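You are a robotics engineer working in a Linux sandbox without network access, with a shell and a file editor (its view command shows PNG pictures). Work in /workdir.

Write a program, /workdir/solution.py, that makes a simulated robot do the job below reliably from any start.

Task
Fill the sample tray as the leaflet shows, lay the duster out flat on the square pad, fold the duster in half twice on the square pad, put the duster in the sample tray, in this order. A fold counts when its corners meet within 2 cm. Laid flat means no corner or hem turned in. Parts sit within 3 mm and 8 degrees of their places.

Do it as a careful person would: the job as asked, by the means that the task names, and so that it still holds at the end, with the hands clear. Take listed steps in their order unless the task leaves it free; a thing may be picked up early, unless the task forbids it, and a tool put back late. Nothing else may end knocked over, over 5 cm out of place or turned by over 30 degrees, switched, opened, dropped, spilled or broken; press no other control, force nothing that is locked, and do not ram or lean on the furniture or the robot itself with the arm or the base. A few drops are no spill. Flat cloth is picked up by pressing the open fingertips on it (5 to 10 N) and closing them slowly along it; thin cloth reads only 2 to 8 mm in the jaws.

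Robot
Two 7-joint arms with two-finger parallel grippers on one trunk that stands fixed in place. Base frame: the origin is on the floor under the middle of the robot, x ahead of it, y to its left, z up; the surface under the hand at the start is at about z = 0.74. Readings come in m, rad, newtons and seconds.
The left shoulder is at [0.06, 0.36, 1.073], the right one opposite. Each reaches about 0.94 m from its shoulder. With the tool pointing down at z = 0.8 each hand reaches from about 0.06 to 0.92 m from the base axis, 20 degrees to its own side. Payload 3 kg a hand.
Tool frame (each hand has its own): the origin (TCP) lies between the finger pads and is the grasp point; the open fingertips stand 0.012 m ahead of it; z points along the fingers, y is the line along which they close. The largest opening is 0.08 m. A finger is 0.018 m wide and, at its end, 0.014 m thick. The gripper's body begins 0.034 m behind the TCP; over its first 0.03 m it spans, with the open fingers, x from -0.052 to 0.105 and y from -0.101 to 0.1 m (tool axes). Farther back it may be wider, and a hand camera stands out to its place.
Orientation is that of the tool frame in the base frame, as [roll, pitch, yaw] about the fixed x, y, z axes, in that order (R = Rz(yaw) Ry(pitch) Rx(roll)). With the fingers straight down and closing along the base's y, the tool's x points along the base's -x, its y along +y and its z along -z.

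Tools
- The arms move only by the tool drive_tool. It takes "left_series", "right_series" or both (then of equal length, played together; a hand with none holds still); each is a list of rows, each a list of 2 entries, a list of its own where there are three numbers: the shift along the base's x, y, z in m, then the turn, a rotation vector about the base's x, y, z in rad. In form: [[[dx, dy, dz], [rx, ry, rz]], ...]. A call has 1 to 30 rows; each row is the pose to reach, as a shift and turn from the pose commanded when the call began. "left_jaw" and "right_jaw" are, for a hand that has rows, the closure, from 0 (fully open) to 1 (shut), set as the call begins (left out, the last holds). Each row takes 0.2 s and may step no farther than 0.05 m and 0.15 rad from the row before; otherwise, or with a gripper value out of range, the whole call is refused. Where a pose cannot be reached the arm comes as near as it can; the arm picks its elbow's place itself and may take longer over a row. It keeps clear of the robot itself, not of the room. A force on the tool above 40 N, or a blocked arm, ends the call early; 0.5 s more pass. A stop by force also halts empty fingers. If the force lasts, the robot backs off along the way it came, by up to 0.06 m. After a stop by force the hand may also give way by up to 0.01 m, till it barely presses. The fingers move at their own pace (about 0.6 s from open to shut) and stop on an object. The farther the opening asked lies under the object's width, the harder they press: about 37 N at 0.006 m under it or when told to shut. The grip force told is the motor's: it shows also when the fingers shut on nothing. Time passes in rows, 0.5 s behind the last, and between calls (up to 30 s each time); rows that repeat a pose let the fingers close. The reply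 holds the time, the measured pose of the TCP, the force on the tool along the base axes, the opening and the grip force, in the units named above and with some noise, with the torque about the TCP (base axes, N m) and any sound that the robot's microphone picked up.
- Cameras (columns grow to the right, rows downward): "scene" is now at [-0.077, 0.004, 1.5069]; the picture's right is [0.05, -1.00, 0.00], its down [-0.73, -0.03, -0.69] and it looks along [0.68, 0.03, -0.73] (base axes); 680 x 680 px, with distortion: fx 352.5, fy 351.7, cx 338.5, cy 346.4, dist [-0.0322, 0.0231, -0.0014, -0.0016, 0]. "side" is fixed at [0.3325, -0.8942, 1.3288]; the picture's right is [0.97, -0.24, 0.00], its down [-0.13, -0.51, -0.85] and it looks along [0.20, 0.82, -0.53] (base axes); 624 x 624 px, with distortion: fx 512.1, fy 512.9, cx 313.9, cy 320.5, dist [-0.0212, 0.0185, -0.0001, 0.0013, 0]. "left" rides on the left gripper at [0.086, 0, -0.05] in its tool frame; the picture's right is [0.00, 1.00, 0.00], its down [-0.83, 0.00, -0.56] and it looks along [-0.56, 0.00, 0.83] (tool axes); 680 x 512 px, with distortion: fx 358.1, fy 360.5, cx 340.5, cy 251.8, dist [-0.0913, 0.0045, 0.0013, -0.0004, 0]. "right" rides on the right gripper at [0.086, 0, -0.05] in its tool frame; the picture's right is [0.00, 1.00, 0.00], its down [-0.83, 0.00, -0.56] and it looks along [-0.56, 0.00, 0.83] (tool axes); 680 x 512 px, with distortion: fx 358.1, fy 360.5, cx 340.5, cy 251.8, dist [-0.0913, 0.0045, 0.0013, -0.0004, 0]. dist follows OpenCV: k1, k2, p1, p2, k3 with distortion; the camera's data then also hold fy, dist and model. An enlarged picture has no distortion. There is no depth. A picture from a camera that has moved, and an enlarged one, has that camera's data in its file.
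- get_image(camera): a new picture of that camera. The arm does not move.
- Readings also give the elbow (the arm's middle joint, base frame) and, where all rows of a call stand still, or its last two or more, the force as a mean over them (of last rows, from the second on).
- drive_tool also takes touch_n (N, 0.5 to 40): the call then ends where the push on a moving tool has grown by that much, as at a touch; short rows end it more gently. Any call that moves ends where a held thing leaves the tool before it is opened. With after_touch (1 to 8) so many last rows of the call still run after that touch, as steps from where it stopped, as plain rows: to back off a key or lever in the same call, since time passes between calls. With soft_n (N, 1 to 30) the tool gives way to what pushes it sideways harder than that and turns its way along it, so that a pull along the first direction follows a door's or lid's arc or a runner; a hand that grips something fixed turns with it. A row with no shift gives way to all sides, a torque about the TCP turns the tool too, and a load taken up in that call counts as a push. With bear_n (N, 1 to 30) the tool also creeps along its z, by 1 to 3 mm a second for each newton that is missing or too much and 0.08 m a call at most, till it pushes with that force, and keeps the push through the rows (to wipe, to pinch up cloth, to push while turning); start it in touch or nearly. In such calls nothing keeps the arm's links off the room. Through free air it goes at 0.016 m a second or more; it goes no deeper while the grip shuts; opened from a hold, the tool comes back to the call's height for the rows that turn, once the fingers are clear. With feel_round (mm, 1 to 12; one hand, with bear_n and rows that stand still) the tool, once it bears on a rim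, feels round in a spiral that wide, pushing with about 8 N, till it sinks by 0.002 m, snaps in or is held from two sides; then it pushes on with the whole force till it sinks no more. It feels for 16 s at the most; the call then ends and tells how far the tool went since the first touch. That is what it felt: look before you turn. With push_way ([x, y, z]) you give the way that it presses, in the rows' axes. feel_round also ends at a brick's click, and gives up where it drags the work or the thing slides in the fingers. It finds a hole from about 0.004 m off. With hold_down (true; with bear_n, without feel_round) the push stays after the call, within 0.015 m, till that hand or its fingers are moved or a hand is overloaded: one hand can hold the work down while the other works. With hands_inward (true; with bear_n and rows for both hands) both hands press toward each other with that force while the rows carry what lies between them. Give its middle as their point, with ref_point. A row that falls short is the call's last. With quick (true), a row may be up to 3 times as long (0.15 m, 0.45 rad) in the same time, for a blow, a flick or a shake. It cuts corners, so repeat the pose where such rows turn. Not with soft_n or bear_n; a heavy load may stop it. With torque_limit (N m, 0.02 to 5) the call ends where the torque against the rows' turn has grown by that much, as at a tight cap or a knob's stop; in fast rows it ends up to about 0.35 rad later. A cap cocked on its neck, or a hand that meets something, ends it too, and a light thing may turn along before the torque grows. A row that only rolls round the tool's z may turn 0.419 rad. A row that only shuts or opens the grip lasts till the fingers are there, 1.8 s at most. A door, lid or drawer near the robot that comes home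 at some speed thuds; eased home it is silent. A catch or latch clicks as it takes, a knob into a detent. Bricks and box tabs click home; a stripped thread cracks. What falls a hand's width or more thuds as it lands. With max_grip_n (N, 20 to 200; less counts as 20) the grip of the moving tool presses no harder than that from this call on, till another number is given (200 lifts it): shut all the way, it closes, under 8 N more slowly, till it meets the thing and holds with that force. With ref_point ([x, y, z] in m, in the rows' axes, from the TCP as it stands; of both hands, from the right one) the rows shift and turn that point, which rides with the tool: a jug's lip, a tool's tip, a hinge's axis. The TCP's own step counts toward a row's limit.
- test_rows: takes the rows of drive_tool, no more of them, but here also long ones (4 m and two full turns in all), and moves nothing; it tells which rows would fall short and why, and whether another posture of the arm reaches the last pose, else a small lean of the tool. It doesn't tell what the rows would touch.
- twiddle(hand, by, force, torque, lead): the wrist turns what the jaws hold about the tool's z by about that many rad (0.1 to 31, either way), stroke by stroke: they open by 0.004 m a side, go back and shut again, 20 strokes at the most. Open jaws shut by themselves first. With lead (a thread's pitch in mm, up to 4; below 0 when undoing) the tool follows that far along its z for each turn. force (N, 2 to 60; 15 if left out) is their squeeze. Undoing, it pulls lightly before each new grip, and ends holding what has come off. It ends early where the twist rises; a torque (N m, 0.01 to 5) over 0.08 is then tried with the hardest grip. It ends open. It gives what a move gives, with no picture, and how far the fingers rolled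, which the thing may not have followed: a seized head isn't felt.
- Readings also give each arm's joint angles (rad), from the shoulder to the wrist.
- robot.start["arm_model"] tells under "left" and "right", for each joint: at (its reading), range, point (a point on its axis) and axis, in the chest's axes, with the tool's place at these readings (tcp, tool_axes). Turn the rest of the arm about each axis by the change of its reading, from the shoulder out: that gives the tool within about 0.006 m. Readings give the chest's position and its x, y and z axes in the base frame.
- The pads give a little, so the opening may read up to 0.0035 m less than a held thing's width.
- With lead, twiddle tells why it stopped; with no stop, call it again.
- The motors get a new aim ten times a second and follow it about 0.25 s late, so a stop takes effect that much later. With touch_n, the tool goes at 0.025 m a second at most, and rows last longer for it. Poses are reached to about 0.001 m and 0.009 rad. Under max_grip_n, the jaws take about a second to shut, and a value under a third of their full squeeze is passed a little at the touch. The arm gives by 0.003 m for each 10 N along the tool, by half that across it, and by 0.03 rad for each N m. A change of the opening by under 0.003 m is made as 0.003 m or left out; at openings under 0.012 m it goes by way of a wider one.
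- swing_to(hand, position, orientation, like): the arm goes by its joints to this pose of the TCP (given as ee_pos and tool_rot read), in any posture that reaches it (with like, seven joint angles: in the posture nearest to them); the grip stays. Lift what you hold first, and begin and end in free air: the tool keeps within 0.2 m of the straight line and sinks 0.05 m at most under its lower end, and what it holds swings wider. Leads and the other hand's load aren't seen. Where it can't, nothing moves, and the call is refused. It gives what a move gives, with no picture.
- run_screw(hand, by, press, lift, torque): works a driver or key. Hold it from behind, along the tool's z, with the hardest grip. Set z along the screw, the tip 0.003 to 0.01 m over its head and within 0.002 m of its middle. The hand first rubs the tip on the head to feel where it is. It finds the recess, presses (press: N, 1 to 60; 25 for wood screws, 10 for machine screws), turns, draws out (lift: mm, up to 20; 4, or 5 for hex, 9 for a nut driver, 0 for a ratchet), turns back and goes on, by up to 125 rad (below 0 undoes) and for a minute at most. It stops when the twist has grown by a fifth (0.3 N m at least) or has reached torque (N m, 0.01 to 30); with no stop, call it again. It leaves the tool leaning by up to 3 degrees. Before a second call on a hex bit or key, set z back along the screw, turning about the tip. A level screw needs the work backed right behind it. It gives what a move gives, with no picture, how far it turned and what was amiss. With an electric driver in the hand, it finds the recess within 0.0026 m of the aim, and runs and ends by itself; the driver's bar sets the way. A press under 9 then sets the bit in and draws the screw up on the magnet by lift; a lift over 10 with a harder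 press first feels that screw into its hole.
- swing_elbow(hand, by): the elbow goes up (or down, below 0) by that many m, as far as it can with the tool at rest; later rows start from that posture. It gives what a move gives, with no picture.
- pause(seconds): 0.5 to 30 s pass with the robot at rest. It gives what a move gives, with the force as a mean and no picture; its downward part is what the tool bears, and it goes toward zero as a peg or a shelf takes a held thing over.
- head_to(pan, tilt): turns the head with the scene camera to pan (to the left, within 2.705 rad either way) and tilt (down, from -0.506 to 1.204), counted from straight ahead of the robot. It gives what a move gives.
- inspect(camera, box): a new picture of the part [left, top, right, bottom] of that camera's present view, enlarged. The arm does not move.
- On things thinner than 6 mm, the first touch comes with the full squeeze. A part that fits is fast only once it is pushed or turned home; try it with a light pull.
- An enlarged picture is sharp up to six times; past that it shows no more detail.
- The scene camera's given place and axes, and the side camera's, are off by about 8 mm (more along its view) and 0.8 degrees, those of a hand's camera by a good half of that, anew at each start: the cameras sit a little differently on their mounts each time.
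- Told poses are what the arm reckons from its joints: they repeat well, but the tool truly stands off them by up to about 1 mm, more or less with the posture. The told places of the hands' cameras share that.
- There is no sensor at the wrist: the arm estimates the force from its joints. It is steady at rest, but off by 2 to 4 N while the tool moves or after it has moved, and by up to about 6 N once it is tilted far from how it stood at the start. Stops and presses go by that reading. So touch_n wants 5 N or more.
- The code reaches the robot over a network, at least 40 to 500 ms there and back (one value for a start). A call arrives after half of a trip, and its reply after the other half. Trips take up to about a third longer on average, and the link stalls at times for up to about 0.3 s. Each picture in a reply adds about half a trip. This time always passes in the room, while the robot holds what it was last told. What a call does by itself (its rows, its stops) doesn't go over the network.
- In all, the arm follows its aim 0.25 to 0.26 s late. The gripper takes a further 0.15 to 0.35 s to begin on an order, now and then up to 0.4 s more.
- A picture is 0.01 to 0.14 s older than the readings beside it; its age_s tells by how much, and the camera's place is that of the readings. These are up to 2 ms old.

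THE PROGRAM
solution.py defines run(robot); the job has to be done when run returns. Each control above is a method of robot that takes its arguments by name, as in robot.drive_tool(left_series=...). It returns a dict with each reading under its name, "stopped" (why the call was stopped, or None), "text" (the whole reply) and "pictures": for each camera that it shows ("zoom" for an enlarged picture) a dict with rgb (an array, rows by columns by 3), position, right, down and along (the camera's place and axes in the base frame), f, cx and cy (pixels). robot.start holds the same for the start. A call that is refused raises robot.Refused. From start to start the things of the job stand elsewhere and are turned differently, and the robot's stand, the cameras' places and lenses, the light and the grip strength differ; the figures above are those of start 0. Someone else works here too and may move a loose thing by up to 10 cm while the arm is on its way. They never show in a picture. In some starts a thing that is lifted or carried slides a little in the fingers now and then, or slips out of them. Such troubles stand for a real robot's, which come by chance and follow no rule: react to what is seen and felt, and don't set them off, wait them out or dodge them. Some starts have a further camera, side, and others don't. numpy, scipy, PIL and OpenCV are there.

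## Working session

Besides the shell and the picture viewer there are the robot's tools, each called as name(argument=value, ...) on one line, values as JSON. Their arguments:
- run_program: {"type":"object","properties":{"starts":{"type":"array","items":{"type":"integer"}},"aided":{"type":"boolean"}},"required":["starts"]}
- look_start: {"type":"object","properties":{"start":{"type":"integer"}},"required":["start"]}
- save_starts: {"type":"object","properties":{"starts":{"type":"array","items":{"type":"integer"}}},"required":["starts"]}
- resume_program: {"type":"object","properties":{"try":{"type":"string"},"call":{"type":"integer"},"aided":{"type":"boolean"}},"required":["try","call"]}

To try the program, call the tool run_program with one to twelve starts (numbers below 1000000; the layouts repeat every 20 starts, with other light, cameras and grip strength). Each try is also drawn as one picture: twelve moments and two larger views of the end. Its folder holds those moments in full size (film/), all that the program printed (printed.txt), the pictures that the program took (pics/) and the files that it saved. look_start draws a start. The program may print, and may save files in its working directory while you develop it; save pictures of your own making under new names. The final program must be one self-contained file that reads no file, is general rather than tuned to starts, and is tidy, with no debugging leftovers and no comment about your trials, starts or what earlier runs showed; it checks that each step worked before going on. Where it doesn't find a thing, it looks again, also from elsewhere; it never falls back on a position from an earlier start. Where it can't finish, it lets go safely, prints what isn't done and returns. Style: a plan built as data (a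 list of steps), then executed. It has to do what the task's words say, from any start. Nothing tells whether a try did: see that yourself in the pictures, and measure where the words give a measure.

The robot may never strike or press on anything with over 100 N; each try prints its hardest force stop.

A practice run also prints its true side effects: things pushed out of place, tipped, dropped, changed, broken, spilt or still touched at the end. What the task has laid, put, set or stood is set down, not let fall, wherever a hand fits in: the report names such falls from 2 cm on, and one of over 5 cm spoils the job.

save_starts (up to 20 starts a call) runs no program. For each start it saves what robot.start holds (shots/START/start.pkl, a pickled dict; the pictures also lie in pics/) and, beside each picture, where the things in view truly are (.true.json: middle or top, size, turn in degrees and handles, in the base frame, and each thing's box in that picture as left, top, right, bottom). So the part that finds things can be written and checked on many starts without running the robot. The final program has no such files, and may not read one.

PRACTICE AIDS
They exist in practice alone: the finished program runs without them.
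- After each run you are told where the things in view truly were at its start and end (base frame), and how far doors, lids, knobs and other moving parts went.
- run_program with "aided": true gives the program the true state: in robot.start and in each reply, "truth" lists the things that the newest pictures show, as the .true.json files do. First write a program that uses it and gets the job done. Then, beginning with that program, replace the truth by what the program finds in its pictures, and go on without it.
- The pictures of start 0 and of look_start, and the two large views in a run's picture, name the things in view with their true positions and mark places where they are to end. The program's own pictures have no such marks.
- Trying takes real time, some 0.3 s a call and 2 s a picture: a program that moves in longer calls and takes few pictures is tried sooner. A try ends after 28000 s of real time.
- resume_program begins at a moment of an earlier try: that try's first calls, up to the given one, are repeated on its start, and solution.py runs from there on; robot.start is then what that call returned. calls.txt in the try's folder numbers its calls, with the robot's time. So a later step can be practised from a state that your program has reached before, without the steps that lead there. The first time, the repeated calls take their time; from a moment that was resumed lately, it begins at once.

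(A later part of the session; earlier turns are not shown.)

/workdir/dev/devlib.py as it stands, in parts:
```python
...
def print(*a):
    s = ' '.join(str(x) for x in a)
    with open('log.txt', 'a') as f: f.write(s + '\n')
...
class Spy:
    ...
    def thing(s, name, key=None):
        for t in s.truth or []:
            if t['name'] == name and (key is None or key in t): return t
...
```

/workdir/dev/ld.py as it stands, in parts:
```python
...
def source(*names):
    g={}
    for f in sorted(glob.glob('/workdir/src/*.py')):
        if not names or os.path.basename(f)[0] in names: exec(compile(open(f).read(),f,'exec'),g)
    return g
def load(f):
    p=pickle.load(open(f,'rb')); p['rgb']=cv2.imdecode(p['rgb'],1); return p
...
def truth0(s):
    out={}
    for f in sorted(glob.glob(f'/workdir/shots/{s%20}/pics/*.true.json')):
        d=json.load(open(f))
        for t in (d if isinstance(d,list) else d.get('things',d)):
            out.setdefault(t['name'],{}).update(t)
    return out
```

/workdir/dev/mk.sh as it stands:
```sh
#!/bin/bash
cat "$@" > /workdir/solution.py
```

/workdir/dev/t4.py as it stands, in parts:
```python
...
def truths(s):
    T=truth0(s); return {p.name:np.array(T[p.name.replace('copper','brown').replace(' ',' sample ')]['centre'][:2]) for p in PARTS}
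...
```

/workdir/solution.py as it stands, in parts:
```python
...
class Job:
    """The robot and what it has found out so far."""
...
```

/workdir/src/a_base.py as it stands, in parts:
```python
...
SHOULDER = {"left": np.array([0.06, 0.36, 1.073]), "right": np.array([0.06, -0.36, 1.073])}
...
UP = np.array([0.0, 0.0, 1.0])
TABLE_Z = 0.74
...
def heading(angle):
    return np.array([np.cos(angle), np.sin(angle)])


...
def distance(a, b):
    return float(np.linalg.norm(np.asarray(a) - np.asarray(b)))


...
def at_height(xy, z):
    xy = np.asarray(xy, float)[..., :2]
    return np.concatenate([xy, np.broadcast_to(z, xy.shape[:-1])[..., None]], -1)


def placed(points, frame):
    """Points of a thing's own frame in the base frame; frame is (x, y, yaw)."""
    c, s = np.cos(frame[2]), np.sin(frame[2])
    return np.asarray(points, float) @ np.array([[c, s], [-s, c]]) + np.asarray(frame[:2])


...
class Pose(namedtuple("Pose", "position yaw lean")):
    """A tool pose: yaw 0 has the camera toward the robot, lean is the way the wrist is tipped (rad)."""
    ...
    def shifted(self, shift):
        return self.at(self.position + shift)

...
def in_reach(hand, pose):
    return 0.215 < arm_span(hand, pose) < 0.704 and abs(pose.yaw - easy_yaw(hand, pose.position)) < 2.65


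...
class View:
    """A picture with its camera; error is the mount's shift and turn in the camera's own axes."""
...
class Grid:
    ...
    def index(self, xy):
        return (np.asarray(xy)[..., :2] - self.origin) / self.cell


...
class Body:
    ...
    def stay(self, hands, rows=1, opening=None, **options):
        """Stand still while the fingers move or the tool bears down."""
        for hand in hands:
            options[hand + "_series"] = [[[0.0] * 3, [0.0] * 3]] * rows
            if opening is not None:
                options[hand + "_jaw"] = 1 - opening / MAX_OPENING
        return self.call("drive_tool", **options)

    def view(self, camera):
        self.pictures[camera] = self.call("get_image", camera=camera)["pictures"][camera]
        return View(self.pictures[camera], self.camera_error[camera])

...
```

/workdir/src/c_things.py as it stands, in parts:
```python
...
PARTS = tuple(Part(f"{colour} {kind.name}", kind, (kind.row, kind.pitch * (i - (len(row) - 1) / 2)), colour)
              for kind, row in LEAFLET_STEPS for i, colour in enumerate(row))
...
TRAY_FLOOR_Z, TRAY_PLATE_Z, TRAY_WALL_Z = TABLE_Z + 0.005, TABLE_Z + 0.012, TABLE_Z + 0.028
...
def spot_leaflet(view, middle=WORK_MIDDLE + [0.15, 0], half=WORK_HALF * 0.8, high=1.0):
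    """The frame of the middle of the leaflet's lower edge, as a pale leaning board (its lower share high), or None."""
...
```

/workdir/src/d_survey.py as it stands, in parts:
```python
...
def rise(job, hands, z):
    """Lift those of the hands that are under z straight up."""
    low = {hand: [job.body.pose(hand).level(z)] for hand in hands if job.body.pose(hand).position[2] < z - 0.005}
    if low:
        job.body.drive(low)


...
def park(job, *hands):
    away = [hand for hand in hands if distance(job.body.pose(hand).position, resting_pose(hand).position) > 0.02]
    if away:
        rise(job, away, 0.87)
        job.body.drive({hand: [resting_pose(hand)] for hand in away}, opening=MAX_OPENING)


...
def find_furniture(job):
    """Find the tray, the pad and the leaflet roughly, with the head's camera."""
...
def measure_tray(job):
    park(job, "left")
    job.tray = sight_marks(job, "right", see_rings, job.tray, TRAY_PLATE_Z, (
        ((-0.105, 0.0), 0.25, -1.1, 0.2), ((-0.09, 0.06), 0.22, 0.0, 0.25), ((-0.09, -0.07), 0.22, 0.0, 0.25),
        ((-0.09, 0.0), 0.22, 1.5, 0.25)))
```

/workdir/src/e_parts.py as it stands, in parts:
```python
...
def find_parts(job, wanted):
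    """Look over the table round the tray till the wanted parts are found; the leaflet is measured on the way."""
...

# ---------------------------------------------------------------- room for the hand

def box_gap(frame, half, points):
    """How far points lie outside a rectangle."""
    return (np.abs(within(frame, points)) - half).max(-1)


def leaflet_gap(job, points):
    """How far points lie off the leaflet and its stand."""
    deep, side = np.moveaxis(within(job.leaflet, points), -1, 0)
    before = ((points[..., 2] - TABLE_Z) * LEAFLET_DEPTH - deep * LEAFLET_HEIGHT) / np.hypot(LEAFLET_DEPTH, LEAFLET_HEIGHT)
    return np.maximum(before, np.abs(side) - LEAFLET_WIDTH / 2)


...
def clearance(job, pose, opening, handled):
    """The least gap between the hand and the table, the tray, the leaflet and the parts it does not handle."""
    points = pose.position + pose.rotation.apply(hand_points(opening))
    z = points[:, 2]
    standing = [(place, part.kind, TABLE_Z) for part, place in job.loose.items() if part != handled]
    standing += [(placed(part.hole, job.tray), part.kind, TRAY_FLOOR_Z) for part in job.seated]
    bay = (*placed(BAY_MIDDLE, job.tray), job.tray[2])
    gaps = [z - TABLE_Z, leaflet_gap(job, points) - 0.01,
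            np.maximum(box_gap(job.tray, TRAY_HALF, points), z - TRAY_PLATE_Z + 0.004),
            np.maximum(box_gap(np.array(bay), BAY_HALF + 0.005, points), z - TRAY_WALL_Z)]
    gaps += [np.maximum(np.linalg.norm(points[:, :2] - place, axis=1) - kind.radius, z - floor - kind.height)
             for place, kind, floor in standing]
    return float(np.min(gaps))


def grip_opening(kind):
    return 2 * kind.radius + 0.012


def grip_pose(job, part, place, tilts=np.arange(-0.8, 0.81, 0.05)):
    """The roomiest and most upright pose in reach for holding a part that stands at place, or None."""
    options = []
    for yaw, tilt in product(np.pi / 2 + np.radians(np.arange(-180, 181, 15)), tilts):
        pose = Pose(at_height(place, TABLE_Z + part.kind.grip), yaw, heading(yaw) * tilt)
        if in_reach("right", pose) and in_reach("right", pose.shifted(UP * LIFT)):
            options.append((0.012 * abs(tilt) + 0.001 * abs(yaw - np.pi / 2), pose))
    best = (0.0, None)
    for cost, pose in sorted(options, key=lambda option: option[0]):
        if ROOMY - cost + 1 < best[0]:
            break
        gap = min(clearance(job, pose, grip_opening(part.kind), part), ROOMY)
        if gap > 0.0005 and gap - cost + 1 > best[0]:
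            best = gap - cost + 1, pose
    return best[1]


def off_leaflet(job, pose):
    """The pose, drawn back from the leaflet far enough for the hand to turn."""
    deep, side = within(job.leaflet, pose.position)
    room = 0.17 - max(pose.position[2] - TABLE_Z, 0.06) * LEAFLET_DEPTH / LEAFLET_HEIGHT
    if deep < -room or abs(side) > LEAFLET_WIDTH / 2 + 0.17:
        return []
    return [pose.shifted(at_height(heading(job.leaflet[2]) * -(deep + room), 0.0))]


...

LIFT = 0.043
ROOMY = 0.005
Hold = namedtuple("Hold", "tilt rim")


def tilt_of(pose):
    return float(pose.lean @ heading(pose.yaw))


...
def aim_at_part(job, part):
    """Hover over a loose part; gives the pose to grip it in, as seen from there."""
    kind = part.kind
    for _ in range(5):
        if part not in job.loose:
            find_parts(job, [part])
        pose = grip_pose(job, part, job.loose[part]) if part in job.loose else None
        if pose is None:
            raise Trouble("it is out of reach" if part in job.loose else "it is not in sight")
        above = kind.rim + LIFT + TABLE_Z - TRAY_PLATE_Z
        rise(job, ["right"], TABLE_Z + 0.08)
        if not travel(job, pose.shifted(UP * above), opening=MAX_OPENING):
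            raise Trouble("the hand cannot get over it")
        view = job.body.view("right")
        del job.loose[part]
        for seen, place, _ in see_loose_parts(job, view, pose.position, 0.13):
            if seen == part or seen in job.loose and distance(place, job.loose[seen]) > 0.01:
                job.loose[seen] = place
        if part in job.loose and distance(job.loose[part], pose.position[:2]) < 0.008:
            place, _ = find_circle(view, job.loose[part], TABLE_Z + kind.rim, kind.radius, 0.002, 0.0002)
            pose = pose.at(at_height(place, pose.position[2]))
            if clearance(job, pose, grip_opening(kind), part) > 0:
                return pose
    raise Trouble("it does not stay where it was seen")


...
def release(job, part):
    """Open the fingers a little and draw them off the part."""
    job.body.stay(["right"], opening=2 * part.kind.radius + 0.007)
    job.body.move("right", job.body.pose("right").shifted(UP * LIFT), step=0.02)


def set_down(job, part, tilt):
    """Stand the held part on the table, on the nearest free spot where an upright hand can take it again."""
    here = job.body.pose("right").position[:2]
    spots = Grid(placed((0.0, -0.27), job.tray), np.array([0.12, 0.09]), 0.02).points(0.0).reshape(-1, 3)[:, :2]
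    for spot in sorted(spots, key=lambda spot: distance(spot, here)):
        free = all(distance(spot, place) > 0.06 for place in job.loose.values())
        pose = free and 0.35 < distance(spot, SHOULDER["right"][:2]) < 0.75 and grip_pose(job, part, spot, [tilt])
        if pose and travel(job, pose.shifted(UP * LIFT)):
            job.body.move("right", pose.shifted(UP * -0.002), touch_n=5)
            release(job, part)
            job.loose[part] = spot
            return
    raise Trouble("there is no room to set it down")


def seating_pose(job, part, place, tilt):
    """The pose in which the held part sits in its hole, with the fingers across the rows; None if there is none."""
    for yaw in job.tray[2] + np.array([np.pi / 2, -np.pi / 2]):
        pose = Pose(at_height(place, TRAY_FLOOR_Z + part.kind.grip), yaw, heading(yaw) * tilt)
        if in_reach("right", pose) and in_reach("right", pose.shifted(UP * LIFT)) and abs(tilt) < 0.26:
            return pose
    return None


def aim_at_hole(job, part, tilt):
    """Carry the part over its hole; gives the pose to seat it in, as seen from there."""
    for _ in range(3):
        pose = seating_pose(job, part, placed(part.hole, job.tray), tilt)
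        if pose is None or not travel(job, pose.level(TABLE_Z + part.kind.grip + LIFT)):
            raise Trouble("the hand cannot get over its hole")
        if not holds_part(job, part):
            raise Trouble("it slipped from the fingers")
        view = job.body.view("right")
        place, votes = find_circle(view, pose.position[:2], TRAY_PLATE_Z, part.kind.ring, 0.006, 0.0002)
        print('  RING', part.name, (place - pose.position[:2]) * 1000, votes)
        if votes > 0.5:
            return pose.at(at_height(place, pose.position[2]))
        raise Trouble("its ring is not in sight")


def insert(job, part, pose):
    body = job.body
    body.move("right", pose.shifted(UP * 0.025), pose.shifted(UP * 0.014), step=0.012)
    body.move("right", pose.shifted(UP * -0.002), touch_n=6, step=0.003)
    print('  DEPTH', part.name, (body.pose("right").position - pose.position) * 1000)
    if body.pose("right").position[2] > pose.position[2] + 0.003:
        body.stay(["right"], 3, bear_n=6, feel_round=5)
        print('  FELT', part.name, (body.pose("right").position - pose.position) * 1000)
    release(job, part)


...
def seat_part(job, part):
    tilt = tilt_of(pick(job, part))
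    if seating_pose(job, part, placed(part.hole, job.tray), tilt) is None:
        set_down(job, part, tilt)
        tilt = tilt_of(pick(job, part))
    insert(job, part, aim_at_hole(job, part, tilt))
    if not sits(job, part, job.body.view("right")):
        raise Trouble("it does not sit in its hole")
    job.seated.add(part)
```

```bash
cd /workdir; grep -E "GO|drive_tool" runs/006_start7/log.txt | head -22 | cut -c1-330; python - <<'E'
import pickle
st=pickle.load(open('/workdir/shots/0/start.pkl','rb'))
for j in st['arm_model']['right']['joints'] if 'joints' in st['arm_model']['right'] else [st['arm_model']['right']]: print(j)
E
```

```text
   [1] t=3.4 drive_tool {} Lx14 [0.3799, 0.62, 1.0496] F[1.0, -0.9, 1.0] o=0.0801/0.1
   [2] t=6.5 drive_tool {} Rx12 [0.45, -0.3194, 0.8701] F[-0.8, -1.9, 0.7] o=0.0801/0.0
  GO True [ 0.45 -0.32  0.87] 0.304 [-0.281, -0.044, 0.393, 2.754, 0.038, 0.429, -1.497] [0.129, -0.3472, 1.3919] [0.0016 0.002 ]
   [3] t=7.7 drive_tool {} Rx3 [0.3595, -0.3201, 0.8203] F[0.3, 0.5, 1.3] o=0.0801/0.1
  GO True [ 0.36 -0.32  0.82] 0.22 [-0.234, -0.047, 0.401, 3.018, 0.11, 0.164, -1.513] [0.1271, -0.3431, 1.3921] [-0.0016  0.    ]
   [4] t=9.1 drive_tool {} Rx1 [0.3303, -0.3206, 0.8197] F[0.9, -1.3, 0.1] o=0.0801/0.1
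  GO True [ 0.33 -0.32  0.82] 0.191 [-0.908, -0.215, 1.356, 3.033, 0.965, 0.26, -2.073] [0.0929, -0.2712, 1.386] [-0.0036 -0.005 ]
   [5] t=10.0 drive_tool {} Rx1 [0.3146, -0.3195, 0.8199] F[1.2, -1.3, 0.5] o=0.0801/0.1
  GO True [ 0.315 -0.32   0.82 ] 0.176 [-0.927, -0.429, 1.508, 3.032, 1.264, 0.449, -2.231] [0.0499, -0.209, 1.3629] [0.0036 0.005 ]
   [6] t=10.9 drive_tool {} Rx1 [0.3091, -0.3199, 0.8204] F[-1.6, 0.1, 0.8] o=0.0801/0.0 right hand out of reach, approached as far as the arm can: row 1 (row 1: joint 4 at its end (1 is at the shoulder); short by 0.019 m and 0.0 rad)
  GO False [ 0.29 -0.32  0.82] 0.153 [-0.915, -0.648, 1.574, 3.032, 1.421, 0.654, -2.295] [0.0091, -0.1591, 1.325] [0.0036 0.004 ]
   [7] t=11.9 drive_tool {} Rx2 [0.2901, -0.3204, 0.7649] F[0.6, -2.1, 1.1] o=0.0801/0.1
  GO True [ 0.29  -0.32   0.765] 0.177 [-1.25, -0.677, 2.03, 2.967, 1.819, 0.614, -2.553] [0.0589, -0.1217, 1.2971] [-0.0046 -0.002 ]
   [8] t=12.9 drive_tool {} Rx3 [0.2912, -0.3188, 0.7962] F[-0.2, 0.2, 1.1] o=0.0801/0.1 right hand out of reach, approached as far as the arm can: row 2 (row 2: joint 4 at its end (1 is at the shoulder); short by 0.032 m and 0.0 rad)
  GO False [ 0.29 -0.32  0.86] 0.146 [-1.101, -0.424, 1.787, 3.032, 1.546, 0.415, -2.409] [0.066, -0.1929, 1.3541] [-0.0016 -0.002 ]
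   [9] t=13.7 drive_tool {} Rx12 [0.292, -0.3197, 0.797] F[0.4, 0.0, 1.4] o=0.0801/0.1 right hand out of reach, approached as far as the arm can: row 1 (row 1: joint 4 at its end (1 is at the shoulder); short by 0.006 m and 0.105 rad)
  GO False [ 0.29 -0.37  0.86] 0.142 [-1.075, -0.471, 1.768, 3.033, 1.557, 0.463, -2.381] [0.0561, -0.1831, 1.3468] [-0.0016 -0.001 ]
   [10] t=16.7 drive_tool {} Rx12 [0.4999, -0.3999, 0.87] F[-1.4, -0.6, 0.1] o=0.0801/0.0
  GO True [ 0.5  -0.4   0.87] 0.354 [-1.7, -0.827, 1.7, 2.498, 1.147, 0.927, -0.86] [0.172, -0.1328, 1.2789] [-0.003   0.0016]
   [11] t=28.7 drive_tool {} Lx12 [0.6005, 0.4242, 0.9002] F[-1.4, -0.3, 1.1] o=0.0801/0.1 Rx12 [0.6007, 0.0252, 0.9001] F[0.3, -0.8, 0.7] o=0.0801/0.0
   [12] t=33.4 drive_tool {} Lx6 [0.5995, 0.176, 0.8997] F[-1.9, -0.5, 1.1] o=0.0801/0.1 Rx6 [0.5998, -0.2255, 0.8996] F[1.1, -0.9, -0.8] o=0.0801/0.0
   [13] t=38.2 drive_tool {} Lx5 [0.449, 0.3252, 0.9003] F[-1.4, 0.4, 1.0] o=0.0801/0.0 Rx5 [0.4498, -0.0746, 0.9003] F[-0.2, -1.2, 0.9] o=0.0801/0.0
{'at': [0.02269, -0.16389, 0.00471, 2.25601, 0.0007, 1.04964, 0.02705], 'range': [[-2.86234, 2.86234], [-1.72788, 1.72788], [-2.86234, 2.86234], [0.10472, 3.03687], [-2.86234, 2.86234], [-0.57596, 3.12414], [-3.64774, 2.07694]], 'point': [[0.06, -0.36, 0.0], [0.06, -0.36, 0.0], [0.0085, -0.3612, 0.3118], [0.0898, -0.3589, 0.3252], [0.4638, -0.3488, 0.2055], [0.4638, -0.3488, 0.2055], [0.5517, -0.3464, 0.0985]], 'axis': [[0.0, 0.0, 1.0], [-0.0228, 0.9997, 0.0], [-0.1631, -0.0037, 0.9866], [-0.0274, 0.9996, -0.0008], [0.8668, 0.0234, -0.4981], [-0.027, 0.9996, -0.0001], [-0.0003, -0.0001, -1.0]], 'slides': [False, False, False, False, False, False, False], 'tcp': [0.5517, -0.3464, -0.0015], 'tool_axes': [[-1.0, 0.0001, 0.0003], [0.0001, 1.0, -0.0001], [-0.0003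, -0.0001, -1.0]]}
```

```bash
cd /workdir; python - <<'E'
p='src/e_parts.py'; s=open(p).read()
a=s.index('def grip_opening'); b=s.index('def off_leaflet')
s=s[:a]+'''def holding_poses(job, part, place, floor, opening):
    """For each tilt of the hand, the roomiest pose in reach that holds a part standing at place, with its merit."""
    best = {}
    for tilt, turn in product(np.arange(-16, 17) * 0.05, np.radians(np.arange(-180, 181, 15))):
        yaw = job.tray[2] + np.pi / 2 + turn
        pose = Pose(at_height(place, floor + part.kind.grip), yaw, heading(yaw) * tilt)
        if in_reach("right", pose) and in_reach("right", pose.shifted(UP * LIFT)):
            gap = clearance(job, pose, opening, part)
            merit = min(gap, 0.004) - 0.006 * abs(tilt) - 0.0008 * abs(turn)
            if gap > 0 and (tilt not in best or merit > best[tilt].merit):
                best[tilt] = Option(merit, pose)
    return best


def grip_opening(part):
    return 2 * part.kind.radius + 0.012


def release_opening(part):
    return 2 * part.kind.radius + 0.007


def seating_poses(job, part):
    return holding_poses(job, part, placed(part.hole, job.tray), TRAY_FLOOR_Z, release_opening(part))


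def gripping_pose(job, part):
    """The best pose to grip a loose part in, if possible with a tilt that also suits its hole; or None."""
    grips = holding_poses(job, part, job.loose[part], TABLE_Z, grip_opening(part))
    seats = seating_poses(job, part)
    merits = {tilt: grip.merit + (seats[tilt].merit if tilt in seats else -1) for tilt, grip in grips.items()}
    return grips[max(merits, key=merits.get)].pose if grips else None


def with_tilt(options, tilt):
    return next((option.pose for near, option in options.items() if abs(near - tilt) < 0.025), None)


'''+s[b:]
s=s.replace("leaflet_gap(job, points) - 0.01,","leaflet_gap(job, points) - 0.005,")
s=s.replace('''LIFT = 0.043
ROOMY = 0.005
Hold = namedtuple("Hold", "tilt rim")


''','')
s=s.replace('''room for the hand

''','''room for the hand

LIFT = 0.043
Option = namedtuple("Option", "merit pose")


''')
s=s.replace("pose = grip_pose(job, part, job.loose[part]) if","pose = gripping_pose(job, part) if").replace("grip_opening(kind), part)","grip_opening(part), part)").replace("grip_opening(part.kind)","grip_opening(part)").replace("opening=2 * part.kind.radius + 0.007","opening=release_opening(part)")
s=s.replace('''        free = all(distance(spot, place) > 0.06 for place in job.loose.values())
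        pose = free and 0.35 < distance(spot, SHOULDER["right"][:2]) < 0.75 and grip_pose(job, part, spot, [tilt])
''','''        if any(distance(spot, place) < 0.06 for place in job.loose.values()) or \\
                not 0.36 < distance(spot, SHOULDER["right"][:2]) < 0.72:
            continue
        pose = with_tilt(holding_poses(job, part, spot, TABLE_Z, release_opening(part)), tilt)
''')
a=s.index('def seating_pose('); b=s.index('def aim_at_hole')
s=s[:a]+s[b:]
s=s.replace("pose = seating_pose(job, part, placed(part.hole, job.tray), tilt)","pose = with_tilt(seating_poses(job, part), tilt)")
s=s.replace("if seating_pose(job, part, placed(part.hole, job.tray), tilt) is None:","if with_tilt(seating_poses(job, part), tilt) is None:")
s=s.replace("bear_n=6, feel_round=5)","bear_n=6, feel_round=5, push_way=[0, 0, -1])")
open(p,'w').write(s)
E
cd dev; python - <<'E'
from t4 import *
import time
g=source(); globals().update(g)
class J: pass
for s in range(20):
    T=truths(s); job=J(); job.tray=np.array([*truth0(s)['sample tray']['centre'][:2],0]); job.seated=set()
    st=pickle.load(open(f'/workdir/shots/{s}/start.pkl','rb')); job.leaflet=spot_leaflet(View(st['pictures']['scene']))
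    job.loose={p:T[p.name] for p in PARTS}; out=[]; t=time.time()
    for p in PARTS:
        q=gripping_pose(job,p); r=q and with_tilt(seating_poses(job,p),tilt_of(q))
        o='NONE' if q is None else f"{np.degrees(q.yaw):.0f}/{tilt_of(q):.2f}/{clearance(job,q,grip_opening(p),p)*1000:.0f}"+(f'>{np.degrees(r.yaw):.0f}/{clearance(job,r,release_opening(p),p)*1000:.0f}' if r else 'R')
        if not(o.startswith('90/0.00') and '>90' in o): out.append(p.colour+':'+o)
        del job.loose[p]; job.seated.add(p)
    print(s,round(time.time()-t,1),*out)
E
cat > e9.py <<'E'
def tell(robot,part,job):
    t=robot.thing(part.name.replace('copper','brown').replace(' ',' sample '))
    tr=robot.thing('sample tray','centre')
    if t: print('  TRUE',part.name,t['centre'],'tilt',t['tilt'],'tray',tr and (tr['centre'],tr['yaw']))
@dev
def run(robot):
    job=Job(robot); b=job.body
    find_furniture(job); l0=job.leaflet; measure_tray(job); find_parts(job,PARTS)
    print('frames',job.tray,job.pad,job.leaflet,b.camera_error); print('NOTE leaflet',l0,job.leaflet,len(job.loose))
    for part in PARTS:
        try: seat_part(job,part)
        except Trouble as t:
            print('TROUBLE',part.name,t); b.view('right'); b.stay(['right'],opening=0.05); rise(job,['right'],0.85)
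        tell(robot,part,job)
    park(job,'right')
E
cd ..; dev/mk.sh src/*.py dev/devlib.py dev/e9.py; python -c "import solution"
```

```text
0 8.4
1 8.9 black:45/0.00/9>90/5 gold:60/0.10/13>90/5 green:0/0.00/8>90/5
2 9.0 purple:60/0.00/6>90/5
3 8.6 black:180/0.80/8>135/3
4 8.8 copper:90/0.05/14>90/5 purple:60/-0.40/3>90/3 green:45/0.00/4>90/5
5 8.0 purple:90/0.15/7>45/4 pink:30/0.25/7>90/4
6 8.6 red:90/-0.05/8>90/5
7 8.5 blue:60/-0.25/6>75/4
8 8.6 green:15/0.00/8>90/5 yellow:105/0.05/8>90/5
9 7.9
10 7.5 purple:90/0.20/5>30/4 pink:75/0.20/7>60/4 blue:90/0.10/8>75/5 yellow:135/-0.15/7>90/4
11 8.3 copper:90/0.05/14>90/5
12 8.2 black:15/0.00/14>90/5 gold:105/-0.05/14>90/5 purple:30/0.00/8>90/5
13 8.9 purple:0/-0.20/2>90/4
14 8.8
15 7.4 white:75/0.00/14>90/5 gold:120/-0.05/14>90/5 silver:30/0.30/12>90/5 purple:90/0.15/7>45/4 pink:30/0.05/8>60/5 yellow:-15/0.25/7>90/4
16 8.6 copper:30/0.00/6>90/5 yellow:45/0.00/8>90/5
17 9.3
18 8.7 black:105/0.05/14>90/5
19 8.5 silver:105/0.00/4>90/5
```

```bash
cd /workdir; python - <<'E'
p='src/e_parts.py'; s=open(p).read()
s=s.replace("def holding_poses(job, part, place, floor, opening):","def holding_poses(job, part, place, floor, opening, most=0.8):").replace("product(np.arange(-16, 17) * 0.05,","product((t for t in np.arange(-16, 17) * 0.05 if abs(t) < most + 0.01),")
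s=s.replace("TRAY_FLOOR_Z, release_opening(part))","TRAY_FLOOR_Z, release_opening(part), 0.4)")
open(p,'w').write(s)
E
dev/mk.sh src/*.py dev/devlib.py dev/e9.py; python -c "import solution"
```

```text
(no output)
```

run_program(starts=[3,4,10,13,15,7], aided=true)

```text
start 3: the program ran to its end; ended at 252 s after 170 calls; force stops 0; side effects: none; picture: runs/028_start3/film.png
truly, at the start (base frame, m): gold sample reflector middle [0.486, -0.447, 0.754], turned -140.0 degrees; white sample reflector middle [0.514, -0.619, 0.754], turned 155.0 degrees; silver sample reflector middle [0.61, -0.456, 0.754], turned 102.0 degrees; brown sample reflector middle [0.707, -0.509, 0.754], turned -25.0 degrees; black sample reflector middle [0.908, -0.576, 0.754], turned -153.0 degrees; blue sample lens middle [0.523, -0.508, 0.751], turned -23.0 degrees; pink sample lens middle [0.554, -0.45, 0.751], turned -90.0 degrees; red sample lens middle [0.431, -0.515, 0.751], turned -137.0 degrees; purple sample lens middle [0.615, -0.526, 0.751], turned -101.0 degrees; yellow sample lens middle [0.789, -0.503, 0.751], turned 169.0 degrees; green sample lens middle [0.634, -0.589, 0.751], turned 126.0 degrees; duster middle [0.604, 0.394, 0.754], its own corners [[0.561, 0.469, 0.741], [0.535, 0.389, 0.741], [0.667, 0.304, 0.741], [0.645, 0.385, 0.759]], 34% lying open; square pad top [0.6, 0.075, 0.742], turned -90.0 degrees; sample tray top [0.667, -0.26, 0.745], turned -90.0 degrees; sample tray middle [0.6, -0.26, 0.754], turned -90.0 degrees
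truly, at the end (base frame, m): gold sample reflector middle [0.524, -0.207, 0.759], turned -140.0 degrees; white sample reflector middle [0.524, -0.312, 0.759], turned 154.0 degrees; silver sample reflector middle [0.524, -0.155, 0.759], turned 132.0 degrees; brown sample reflector middle [0.524, -0.363, 0.759], turned -25.0 degrees; black sample reflector middle [0.908, -0.576, 0.754], turned -153.0 degrees; blue sample lens middle [0.465, -0.282, 0.756], turned 17.0 degrees; pink sample lens middle [0.465, -0.325, 0.756], turned -90.0 degrees; red sample lens middle [0.464, -0.15, 0.756], turned -135.0 degrees; purple sample lens middle [0.465, -0.369, 0.756], turned -102.0 degrees; yellow sample lens middle [0.465, -0.193, 0.756], turned 155.0 degrees; green sample lens middle [0.464, -0.237, 0.756], turned 127.0 degrees; duster middle [0.604, 0.394, 0.754], its own corners [[0.561, 0.469, 0.741], [0.535, 0.389, 0.741], [0.667, 0.304, 0.741], [0.645, 0.385, 0.759]], 34% lying open; square pad top [0.6, 0.075, 0.742], turned -90.0 degrees; sample tray top [0.666, -0.26, 0.745], turned -90.0 degrees; strap box middle [0.4, 0.805, 0.751], turned -95.0 degrees; folded blue t-shirt middle [0.648, 0.723, 0.769], turned -89.0 degrees

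start 4: the program ran to its end; ended at 267 s after 173 calls; force stops 2, the hardest at 40 N; side effects: none; picture: runs/028_start4/film.png
truly, at the start (base frame, m): gold sample reflector middle [0.468, -0.597, 0.754], turned 18.0 degrees; white sample reflector middle [0.519, -0.444, 0.754], turned 56.0 degrees; silver sample reflector middle [0.601, -0.529, 0.754], turned -172.0 degrees; brown sample reflector middle [0.811, -0.596, 0.754], turned -89.0 degrees; black sample reflector middle [0.678, -0.451, 0.754], turned 96.0 degrees; blue sample lens middle [0.601, -0.454, 0.751], turned -30.0 degrees; pink sample lens middle [0.587, -0.636, 0.751], turned -44.0 degrees; red sample lens middle [0.666, -0.517, 0.751], turned -114.0 degrees; purple sample lens middle [0.804, -0.455, 0.751], turned -56.0 degrees; yellow sample lens middle [0.758, -0.506, 0.751], turned -74.0 degrees; green sample lens middle [0.744, -0.442, 0.751], turned 13.0 degrees; duster middle [0.691, 0.379, 0.756], its own corners [[0.671, 0.45, 0.741], [0.63, 0.378, 0.741], [0.721, 0.273, 0.741], [0.817, 0.391, 0.741]], 30% lying open; square pad top [0.6, 0.075, 0.742], turned -90.0 degrees; sample tray top [0.667, -0.26, 0.745], turned -90.0 degrees; sample tray middle [0.6, -0.26, 0.754], turned -90.0 degrees
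truly, at the end (base frame, m): gold sample reflector middle [0.523, -0.208, 0.759], turned 17.0 degrees; white sample reflector middle [0.524, -0.311, 0.759], turned 55.0 degrees; silver sample reflector middle [0.523, -0.155, 0.759], turned -171.0 degrees; brown sample reflector middle [0.524, -0.364, 0.759], turned -90.0 degrees; black sample reflector middle [0.524, -0.259, 0.759], turned 96.0 degrees; blue sample lens middle [0.465, -0.281, 0.756], turned -30.0 degrees; pink sample lens middle [0.465, -0.327, 0.756], turned -44.0 degrees; red sample lens middle [0.464, -0.15, 0.756], turned -113.0 degrees; purple sample lens middle [0.465, -0.369, 0.756], turned -11.0 degrees; yellow sample lens middle [0.465, -0.193, 0.756], turned -74.0 degrees; green sample lens middle [0.464, -0.238, 0.756], turned 13.0 degrees; duster middle [0.691, 0.379, 0.756], its own corners [[0.671, 0.45, 0.741], [0.63, 0.378, 0.741], [0.721, 0.273, 0.741], [0.817, 0.391, 0.741]], 30% lying open; square pad top [0.6, 0.075, 0.742], turned -90.0 degrees; sample tray top [0.667, -0.26, 0.745], turned -90.0 degrees; strap box middle [0.4, 0.805, 0.751], turned -95.0 degrees; folded blue t-shirt middle [0.648, 0.723, 0.769], turned -89.0 degrees

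start 10: the program ran to its end; ended at 268 s after 176 calls; force stops 2, the hardest at 40 N; side effects: none; picture: runs/028_start10/film.png
truly, at the start (base frame, m): gold sample reflector middle [0.471, -0.571, 0.754], turned 68.0 degrees; white sample reflector middle [0.452, -0.386, 0.754], turned -6.0 degrees; silver sample reflector middle [0.486, -0.483, 0.754], turned -15.0 degrees; brown sample reflector middle [0.573, -0.569, 0.754], turned -80.0 degrees; black sample reflector middle [0.526, -0.41, 0.754], turned 75.0 degrees; blue sample lens middle [0.393, -0.5, 0.751], turned -168.0 degrees; pink sample lens middle [0.712, -0.486, 0.751], turned -154.0 degrees; red sample lens middle [0.284, -0.575, 0.751], turned 152.0 degrees; purple sample lens middle [0.621, -0.484, 0.751], turned -177.0 degrees; yellow sample lens middle [0.309, -0.458, 0.751], turned -21.0 degrees; green sample lens middle [0.378, -0.438, 0.751], turned 17.0 degrees; duster middle [0.503, 0.403, 0.757], its own corners [[0.461, 0.494, 0.741], [0.445, 0.395, 0.741], [0.584, 0.317, 0.741], [0.595, 0.478, 0.741]], 35% lying open; square pad top [0.45, 0.125, 0.742], turned -90.0 degrees; sample tray top [0.517, -0.21, 0.745], turned -90.0 degrees; sample tray middle [0.45, -0.21, 0.754], turned -90.0 degrees; sample tray leaflet middle [0.782, -0.198, 0.873], turned -101.0 degrees
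truly, at the end (base frame, m): gold sample reflector middle [0.373, -0.157, 0.759], turned 68.0 degrees; white sample reflector middle [0.375, -0.261, 0.759], turned -7.0 degrees; silver sample reflector middle [0.375, -0.106, 0.759], turned -14.0 degrees; brown sample reflector middle [0.374, -0.314, 0.759], turned -76.0 degrees; black sample reflector middle [0.374, -0.209, 0.759], turned 75.0 degrees; blue sample lens middle [0.315, -0.231, 0.756], turned 177.0 degrees; pink sample lens middle [0.314, -0.276, 0.756], turned -168.0 degrees; red sample lens middle [0.315, -0.099, 0.756], turned 152.0 degrees; purple sample lens middle [0.316, -0.32, 0.756], turned 108.0 degrees; yellow sample lens middle [0.315, -0.144, 0.756], turned -80.0 degrees; green sample lens middle [0.314, -0.187, 0.756], turned 16.0 degrees; duster middle [0.503, 0.403, 0.757], its own corners [[0.461, 0.494, 0.741], [0.445, 0.395, 0.741], [0.584, 0.317, 0.741], [0.595, 0.478, 0.741]], 35% lying open; square pad top [0.45, 0.125, 0.742], turned -90.0 degrees; sample tray top [0.517, -0.21, 0.745], turned -90.0 degrees; folded blue t-shirt middle [0.498, 0.773, 0.769], turned -89.0 degrees; folded blue t-shirt middle [0.505, 0.776, 0.749], turned -91.0 degrees

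start 13: the program ran to its end; ended at 313 s after 172 calls; force stops 1, the hardest at 40 N; side effects: none; picture: runs/028_start13/film.png
truly, at the start (base frame, m): gold sample reflector middle [0.465, -0.304, 0.754], turned 103.0 degrees; white sample reflector middle [0.679, -0.359, 0.754], turned -10.0 degrees; silver sample reflector middle [0.539, -0.424, 0.754], turned -81.0 degrees; brown sample reflector middle [0.734, -0.429, 0.754], turned 148.0 degrees; black sample reflector middle [0.632, -0.454, 0.754], turned 172.0 degrees; blue sample lens middle [0.423, -0.377, 0.751], turned 22.0 degrees; pink sample lens middle [0.527, -0.485, 0.751], turned 3.0 degrees; red sample lens middle [0.43, -0.483, 0.751], turned -92.0 degrees; purple sample lens middle [0.815, -0.26, 0.751], turned 72.0 degrees; yellow sample lens middle [0.745, -0.353, 0.751], turned -120.0 degrees; green sample lens middle [0.537, -0.306, 0.751], turned -25.0 degrees; duster middle [0.65, 0.514, 0.756], its own corners [[0.545, 0.549, 0.741], [0.579, 0.503, 0.741], [0.739, 0.455, 0.741], [0.69, 0.639, 0.741]], 40% lying open; square pad top [0.6, 0.225, 0.742], turned -90.0 degrees; sample tray top [0.667, -0.11, 0.745], turned -90.0 degrees; sample tray middle [0.6, -0.11, 0.754], turned -90.0 degrees; sample tray leaflet middle [0.959, -0.2, 0.873], turned -94.0 degrees
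truly, at the end (base frame, m): gold sample reflector middle [0.524, -0.057, 0.759], turned 103.0 degrees; white sample reflector middle [0.524, -0.162, 0.759], turned -12.0 degrees; silver sample reflector middle [0.523, -0.005, 0.759], turned -77.0 degrees; brown sample reflector middle [0.523, -0.213, 0.759], turned 147.0 degrees; black sample reflector middle [0.524, -0.11, 0.759], turned 141.0 degrees; blue sample lens middle [0.464, -0.131, 0.756], turned 11.0 degrees; pink sample lens middle [0.464, -0.176, 0.756], turned 4.0 degrees; red sample lens middle [0.465, 0.0, 0.756], turned -92.0 degrees; purple sample lens middle [0.464, -0.219, 0.756], turned 163.0 degrees; yellow sample lens middle [0.465, -0.044, 0.756], turned -120.0 degrees; green sample lens middle [0.465, -0.087, 0.756], turned -25.0 degrees; duster middle [0.65, 0.514, 0.756], its own corners [[0.545, 0.549, 0.741], [0.579, 0.503, 0.741], [0.739, 0.455, 0.741], [0.69, 0.639, 0.741]], 40% lying open; square pad top [0.6, 0.225, 0.742], turned -90.0 degrees; sample tray top [0.667, -0.11, 0.745], turned -90.0 degrees

start 15: the program ran to its end; ended at 269 s after 181 calls; force stops 1, the hardest at 40 N; side effects: none; picture: runs/028_start15/film.png
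truly, at the start (base frame, m): gold sample reflector middle [0.305, -0.511, 0.754], turned -112.0 degrees; white sample reflector middle [0.658, -0.481, 0.754], turned 69.0 degrees; silver sample reflector middle [0.303, -0.367, 0.754], turned -156.0 degrees; brown sample reflector middle [0.47, -0.422, 0.754], turned 136.0 degrees; black sample reflector middle [0.552, -0.384, 0.754], turned -141.0 degrees; blue sample lens middle [0.472, -0.504, 0.751], turned 141.0 degrees; pink sample lens middle [0.666, -0.418, 0.751], turned -154.0 degrees; red sample lens middle [0.387, -0.391, 0.751], turned 149.0 degrees; purple sample lens middle [0.447, -0.331, 0.751], turned 2.0 degrees; yellow sample lens middle [0.296, -0.426, 0.751], turned -89.0 degrees; green sample lens middle [0.539, -0.485, 0.751], turned 77.0 degrees; duster middle [0.515, 0.45, 0.754], its own corners [[0.459, 0.517, 0.741], [0.453, 0.434, 0.741], [0.586, 0.379, 0.742], [0.603, 0.549, 0.741]], 40% lying open; square pad top [0.45, 0.175, 0.742], turned -90.0 degrees; sample tray top [0.517, -0.16, 0.745], turned -90.0 degrees; sample tray middle [0.45, -0.16, 0.754], turned -90.0 degrees; sample tray leaflet middle [0.8, -0.211, 0.873], turned -90.0 degrees
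truly, at the end (base frame, m): gold sample reflector middle [0.375, -0.107, 0.759], turned -141.0 degrees; white sample reflector middle [0.374, -0.211, 0.759], turned 83.0 degrees; silver sample reflector middle [0.376, -0.055, 0.759], turned 144.0 degrees; brown sample reflector middle [0.375, -0.264, 0.759], turned 136.0 degrees; black sample reflector middle [0.374, -0.159, 0.759], turned -152.0 degrees; blue sample lens middle [0.316, -0.181, 0.756], turned 141.0 degrees; pink sample lens middle [0.316, -0.226, 0.756], turned -124.0 degrees; red sample lens middle [0.316, -0.05, 0.756], turned 149.0 degrees; purple sample lens middle [0.316, -0.269, 0.756], turned -44.0 degrees; yellow sample lens middle [0.316, -0.094, 0.756], turned -135.0 degrees; green sample lens middle [0.316, -0.138, 0.756], turned 76.0 degrees; duster middle [0.515, 0.45, 0.754], its own corners [[0.459, 0.517, 0.741], [0.453, 0.434, 0.741], [0.586, 0.379, 0.742], [0.603, 0.549, 0.741]], 40% lying open; square pad top [0.45, 0.175, 0.742], turned -90.0 degrees; sample tray top [0.517, -0.16, 0.745], turned -90.0 degrees; folded blue t-shirt middle [0.498, 0.823, 0.769], turned -89.0 degrees; folded blue t-shirt middle [0.505, 0.826, 0.749], turned -91.0 degrees

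start 7: the program ran to its end; ended at 249 s after 177 calls; force stops 1, the hardest at 40 N; side effects: none; picture: runs/028_start7/film.png
truly, at the start (base frame, m): gold sample reflector middle [0.659, -0.483, 0.754], turned -38.0 degrees; white sample reflector middle [0.581, -0.412, 0.754], turned -178.0 degrees; silver sample reflector middle [0.67, -0.411, 0.754], turned 2.0 degrees; brown sample reflector middle [0.752, -0.504, 0.754], turned -116.0 degrees; black sample reflector middle [0.772, -0.576, 0.754], turned 33.0 degrees; blue sample lens middle [0.861, -0.372, 0.751], turned -32.0 degrees; pink sample lens middle [0.536, -0.612, 0.751], turned 116.0 degrees; red sample lens middle [0.488, -0.448, 0.751], turned 12.0 degrees; purple sample lens middle [0.726, -0.4, 0.751], turned 127.0 degrees; yellow sample lens middle [0.526, -0.539, 0.751], turned 51.0 degrees; green sample lens middle [0.822, -0.47, 0.751], turned -4.0 degrees; duster middle [0.685, 0.425, 0.755], its own corners [[0.637, 0.495, 0.741], [0.615, 0.421, 0.741], [0.773, 0.329, 0.741], [0.798, 0.502, 0.742]], 45% lying open; square pad top [0.65, 0.125, 0.742], turned -90.0 degrees; sample tray top [0.717, -0.21, 0.745], turned -90.0 degrees; sample tray middle [0.65, -0.21, 0.754], turned -90.0 degrees
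truly, at the end (base frame, m): gold sample reflector middle [0.574, -0.157, 0.759], turned -38.0 degrees; white sample reflector middle [0.574, -0.261, 0.759], turned -179.0 degrees; silver sample reflector middle [0.574, -0.105, 0.759], turned 2.0 degrees; brown sample reflector middle [0.575, -0.313, 0.759], turned -116.0 degrees; black sample reflector middle [0.575, -0.21, 0.759], turned 33.0 degrees; blue sample lens middle [0.515, -0.233, 0.756], turned 43.0 degrees; pink sample lens middle [0.515, -0.275, 0.756], turned 115.0 degrees; red sample lens middle [0.516, -0.099, 0.756], turned 13.0 degrees; purple sample lens middle [0.516, -0.319, 0.756], turned 127.0 degrees; yellow sample lens middle [0.515, -0.144, 0.756], turned 50.0 degrees; green sample lens middle [0.515, -0.188, 0.756], turned -5.0 degrees; duster middle [0.685, 0.425, 0.755], its own corners [[0.637, 0.495, 0.741], [0.615, 0.421, 0.741], [0.773, 0.329, 0.741], [0.798, 0.502, 0.742]], 45% lying open; square pad top [0.65, 0.125, 0.742], turned -90.0 degrees; sample tray top [0.717, -0.21, 0.745], turned -90.0 degrees; strap box middle [0.45, 0.855, 0.751], turned -95.0 degrees; folded blue t-shirt middle [0.698, 0.773, 0.769], turned -89.0 degrees
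```

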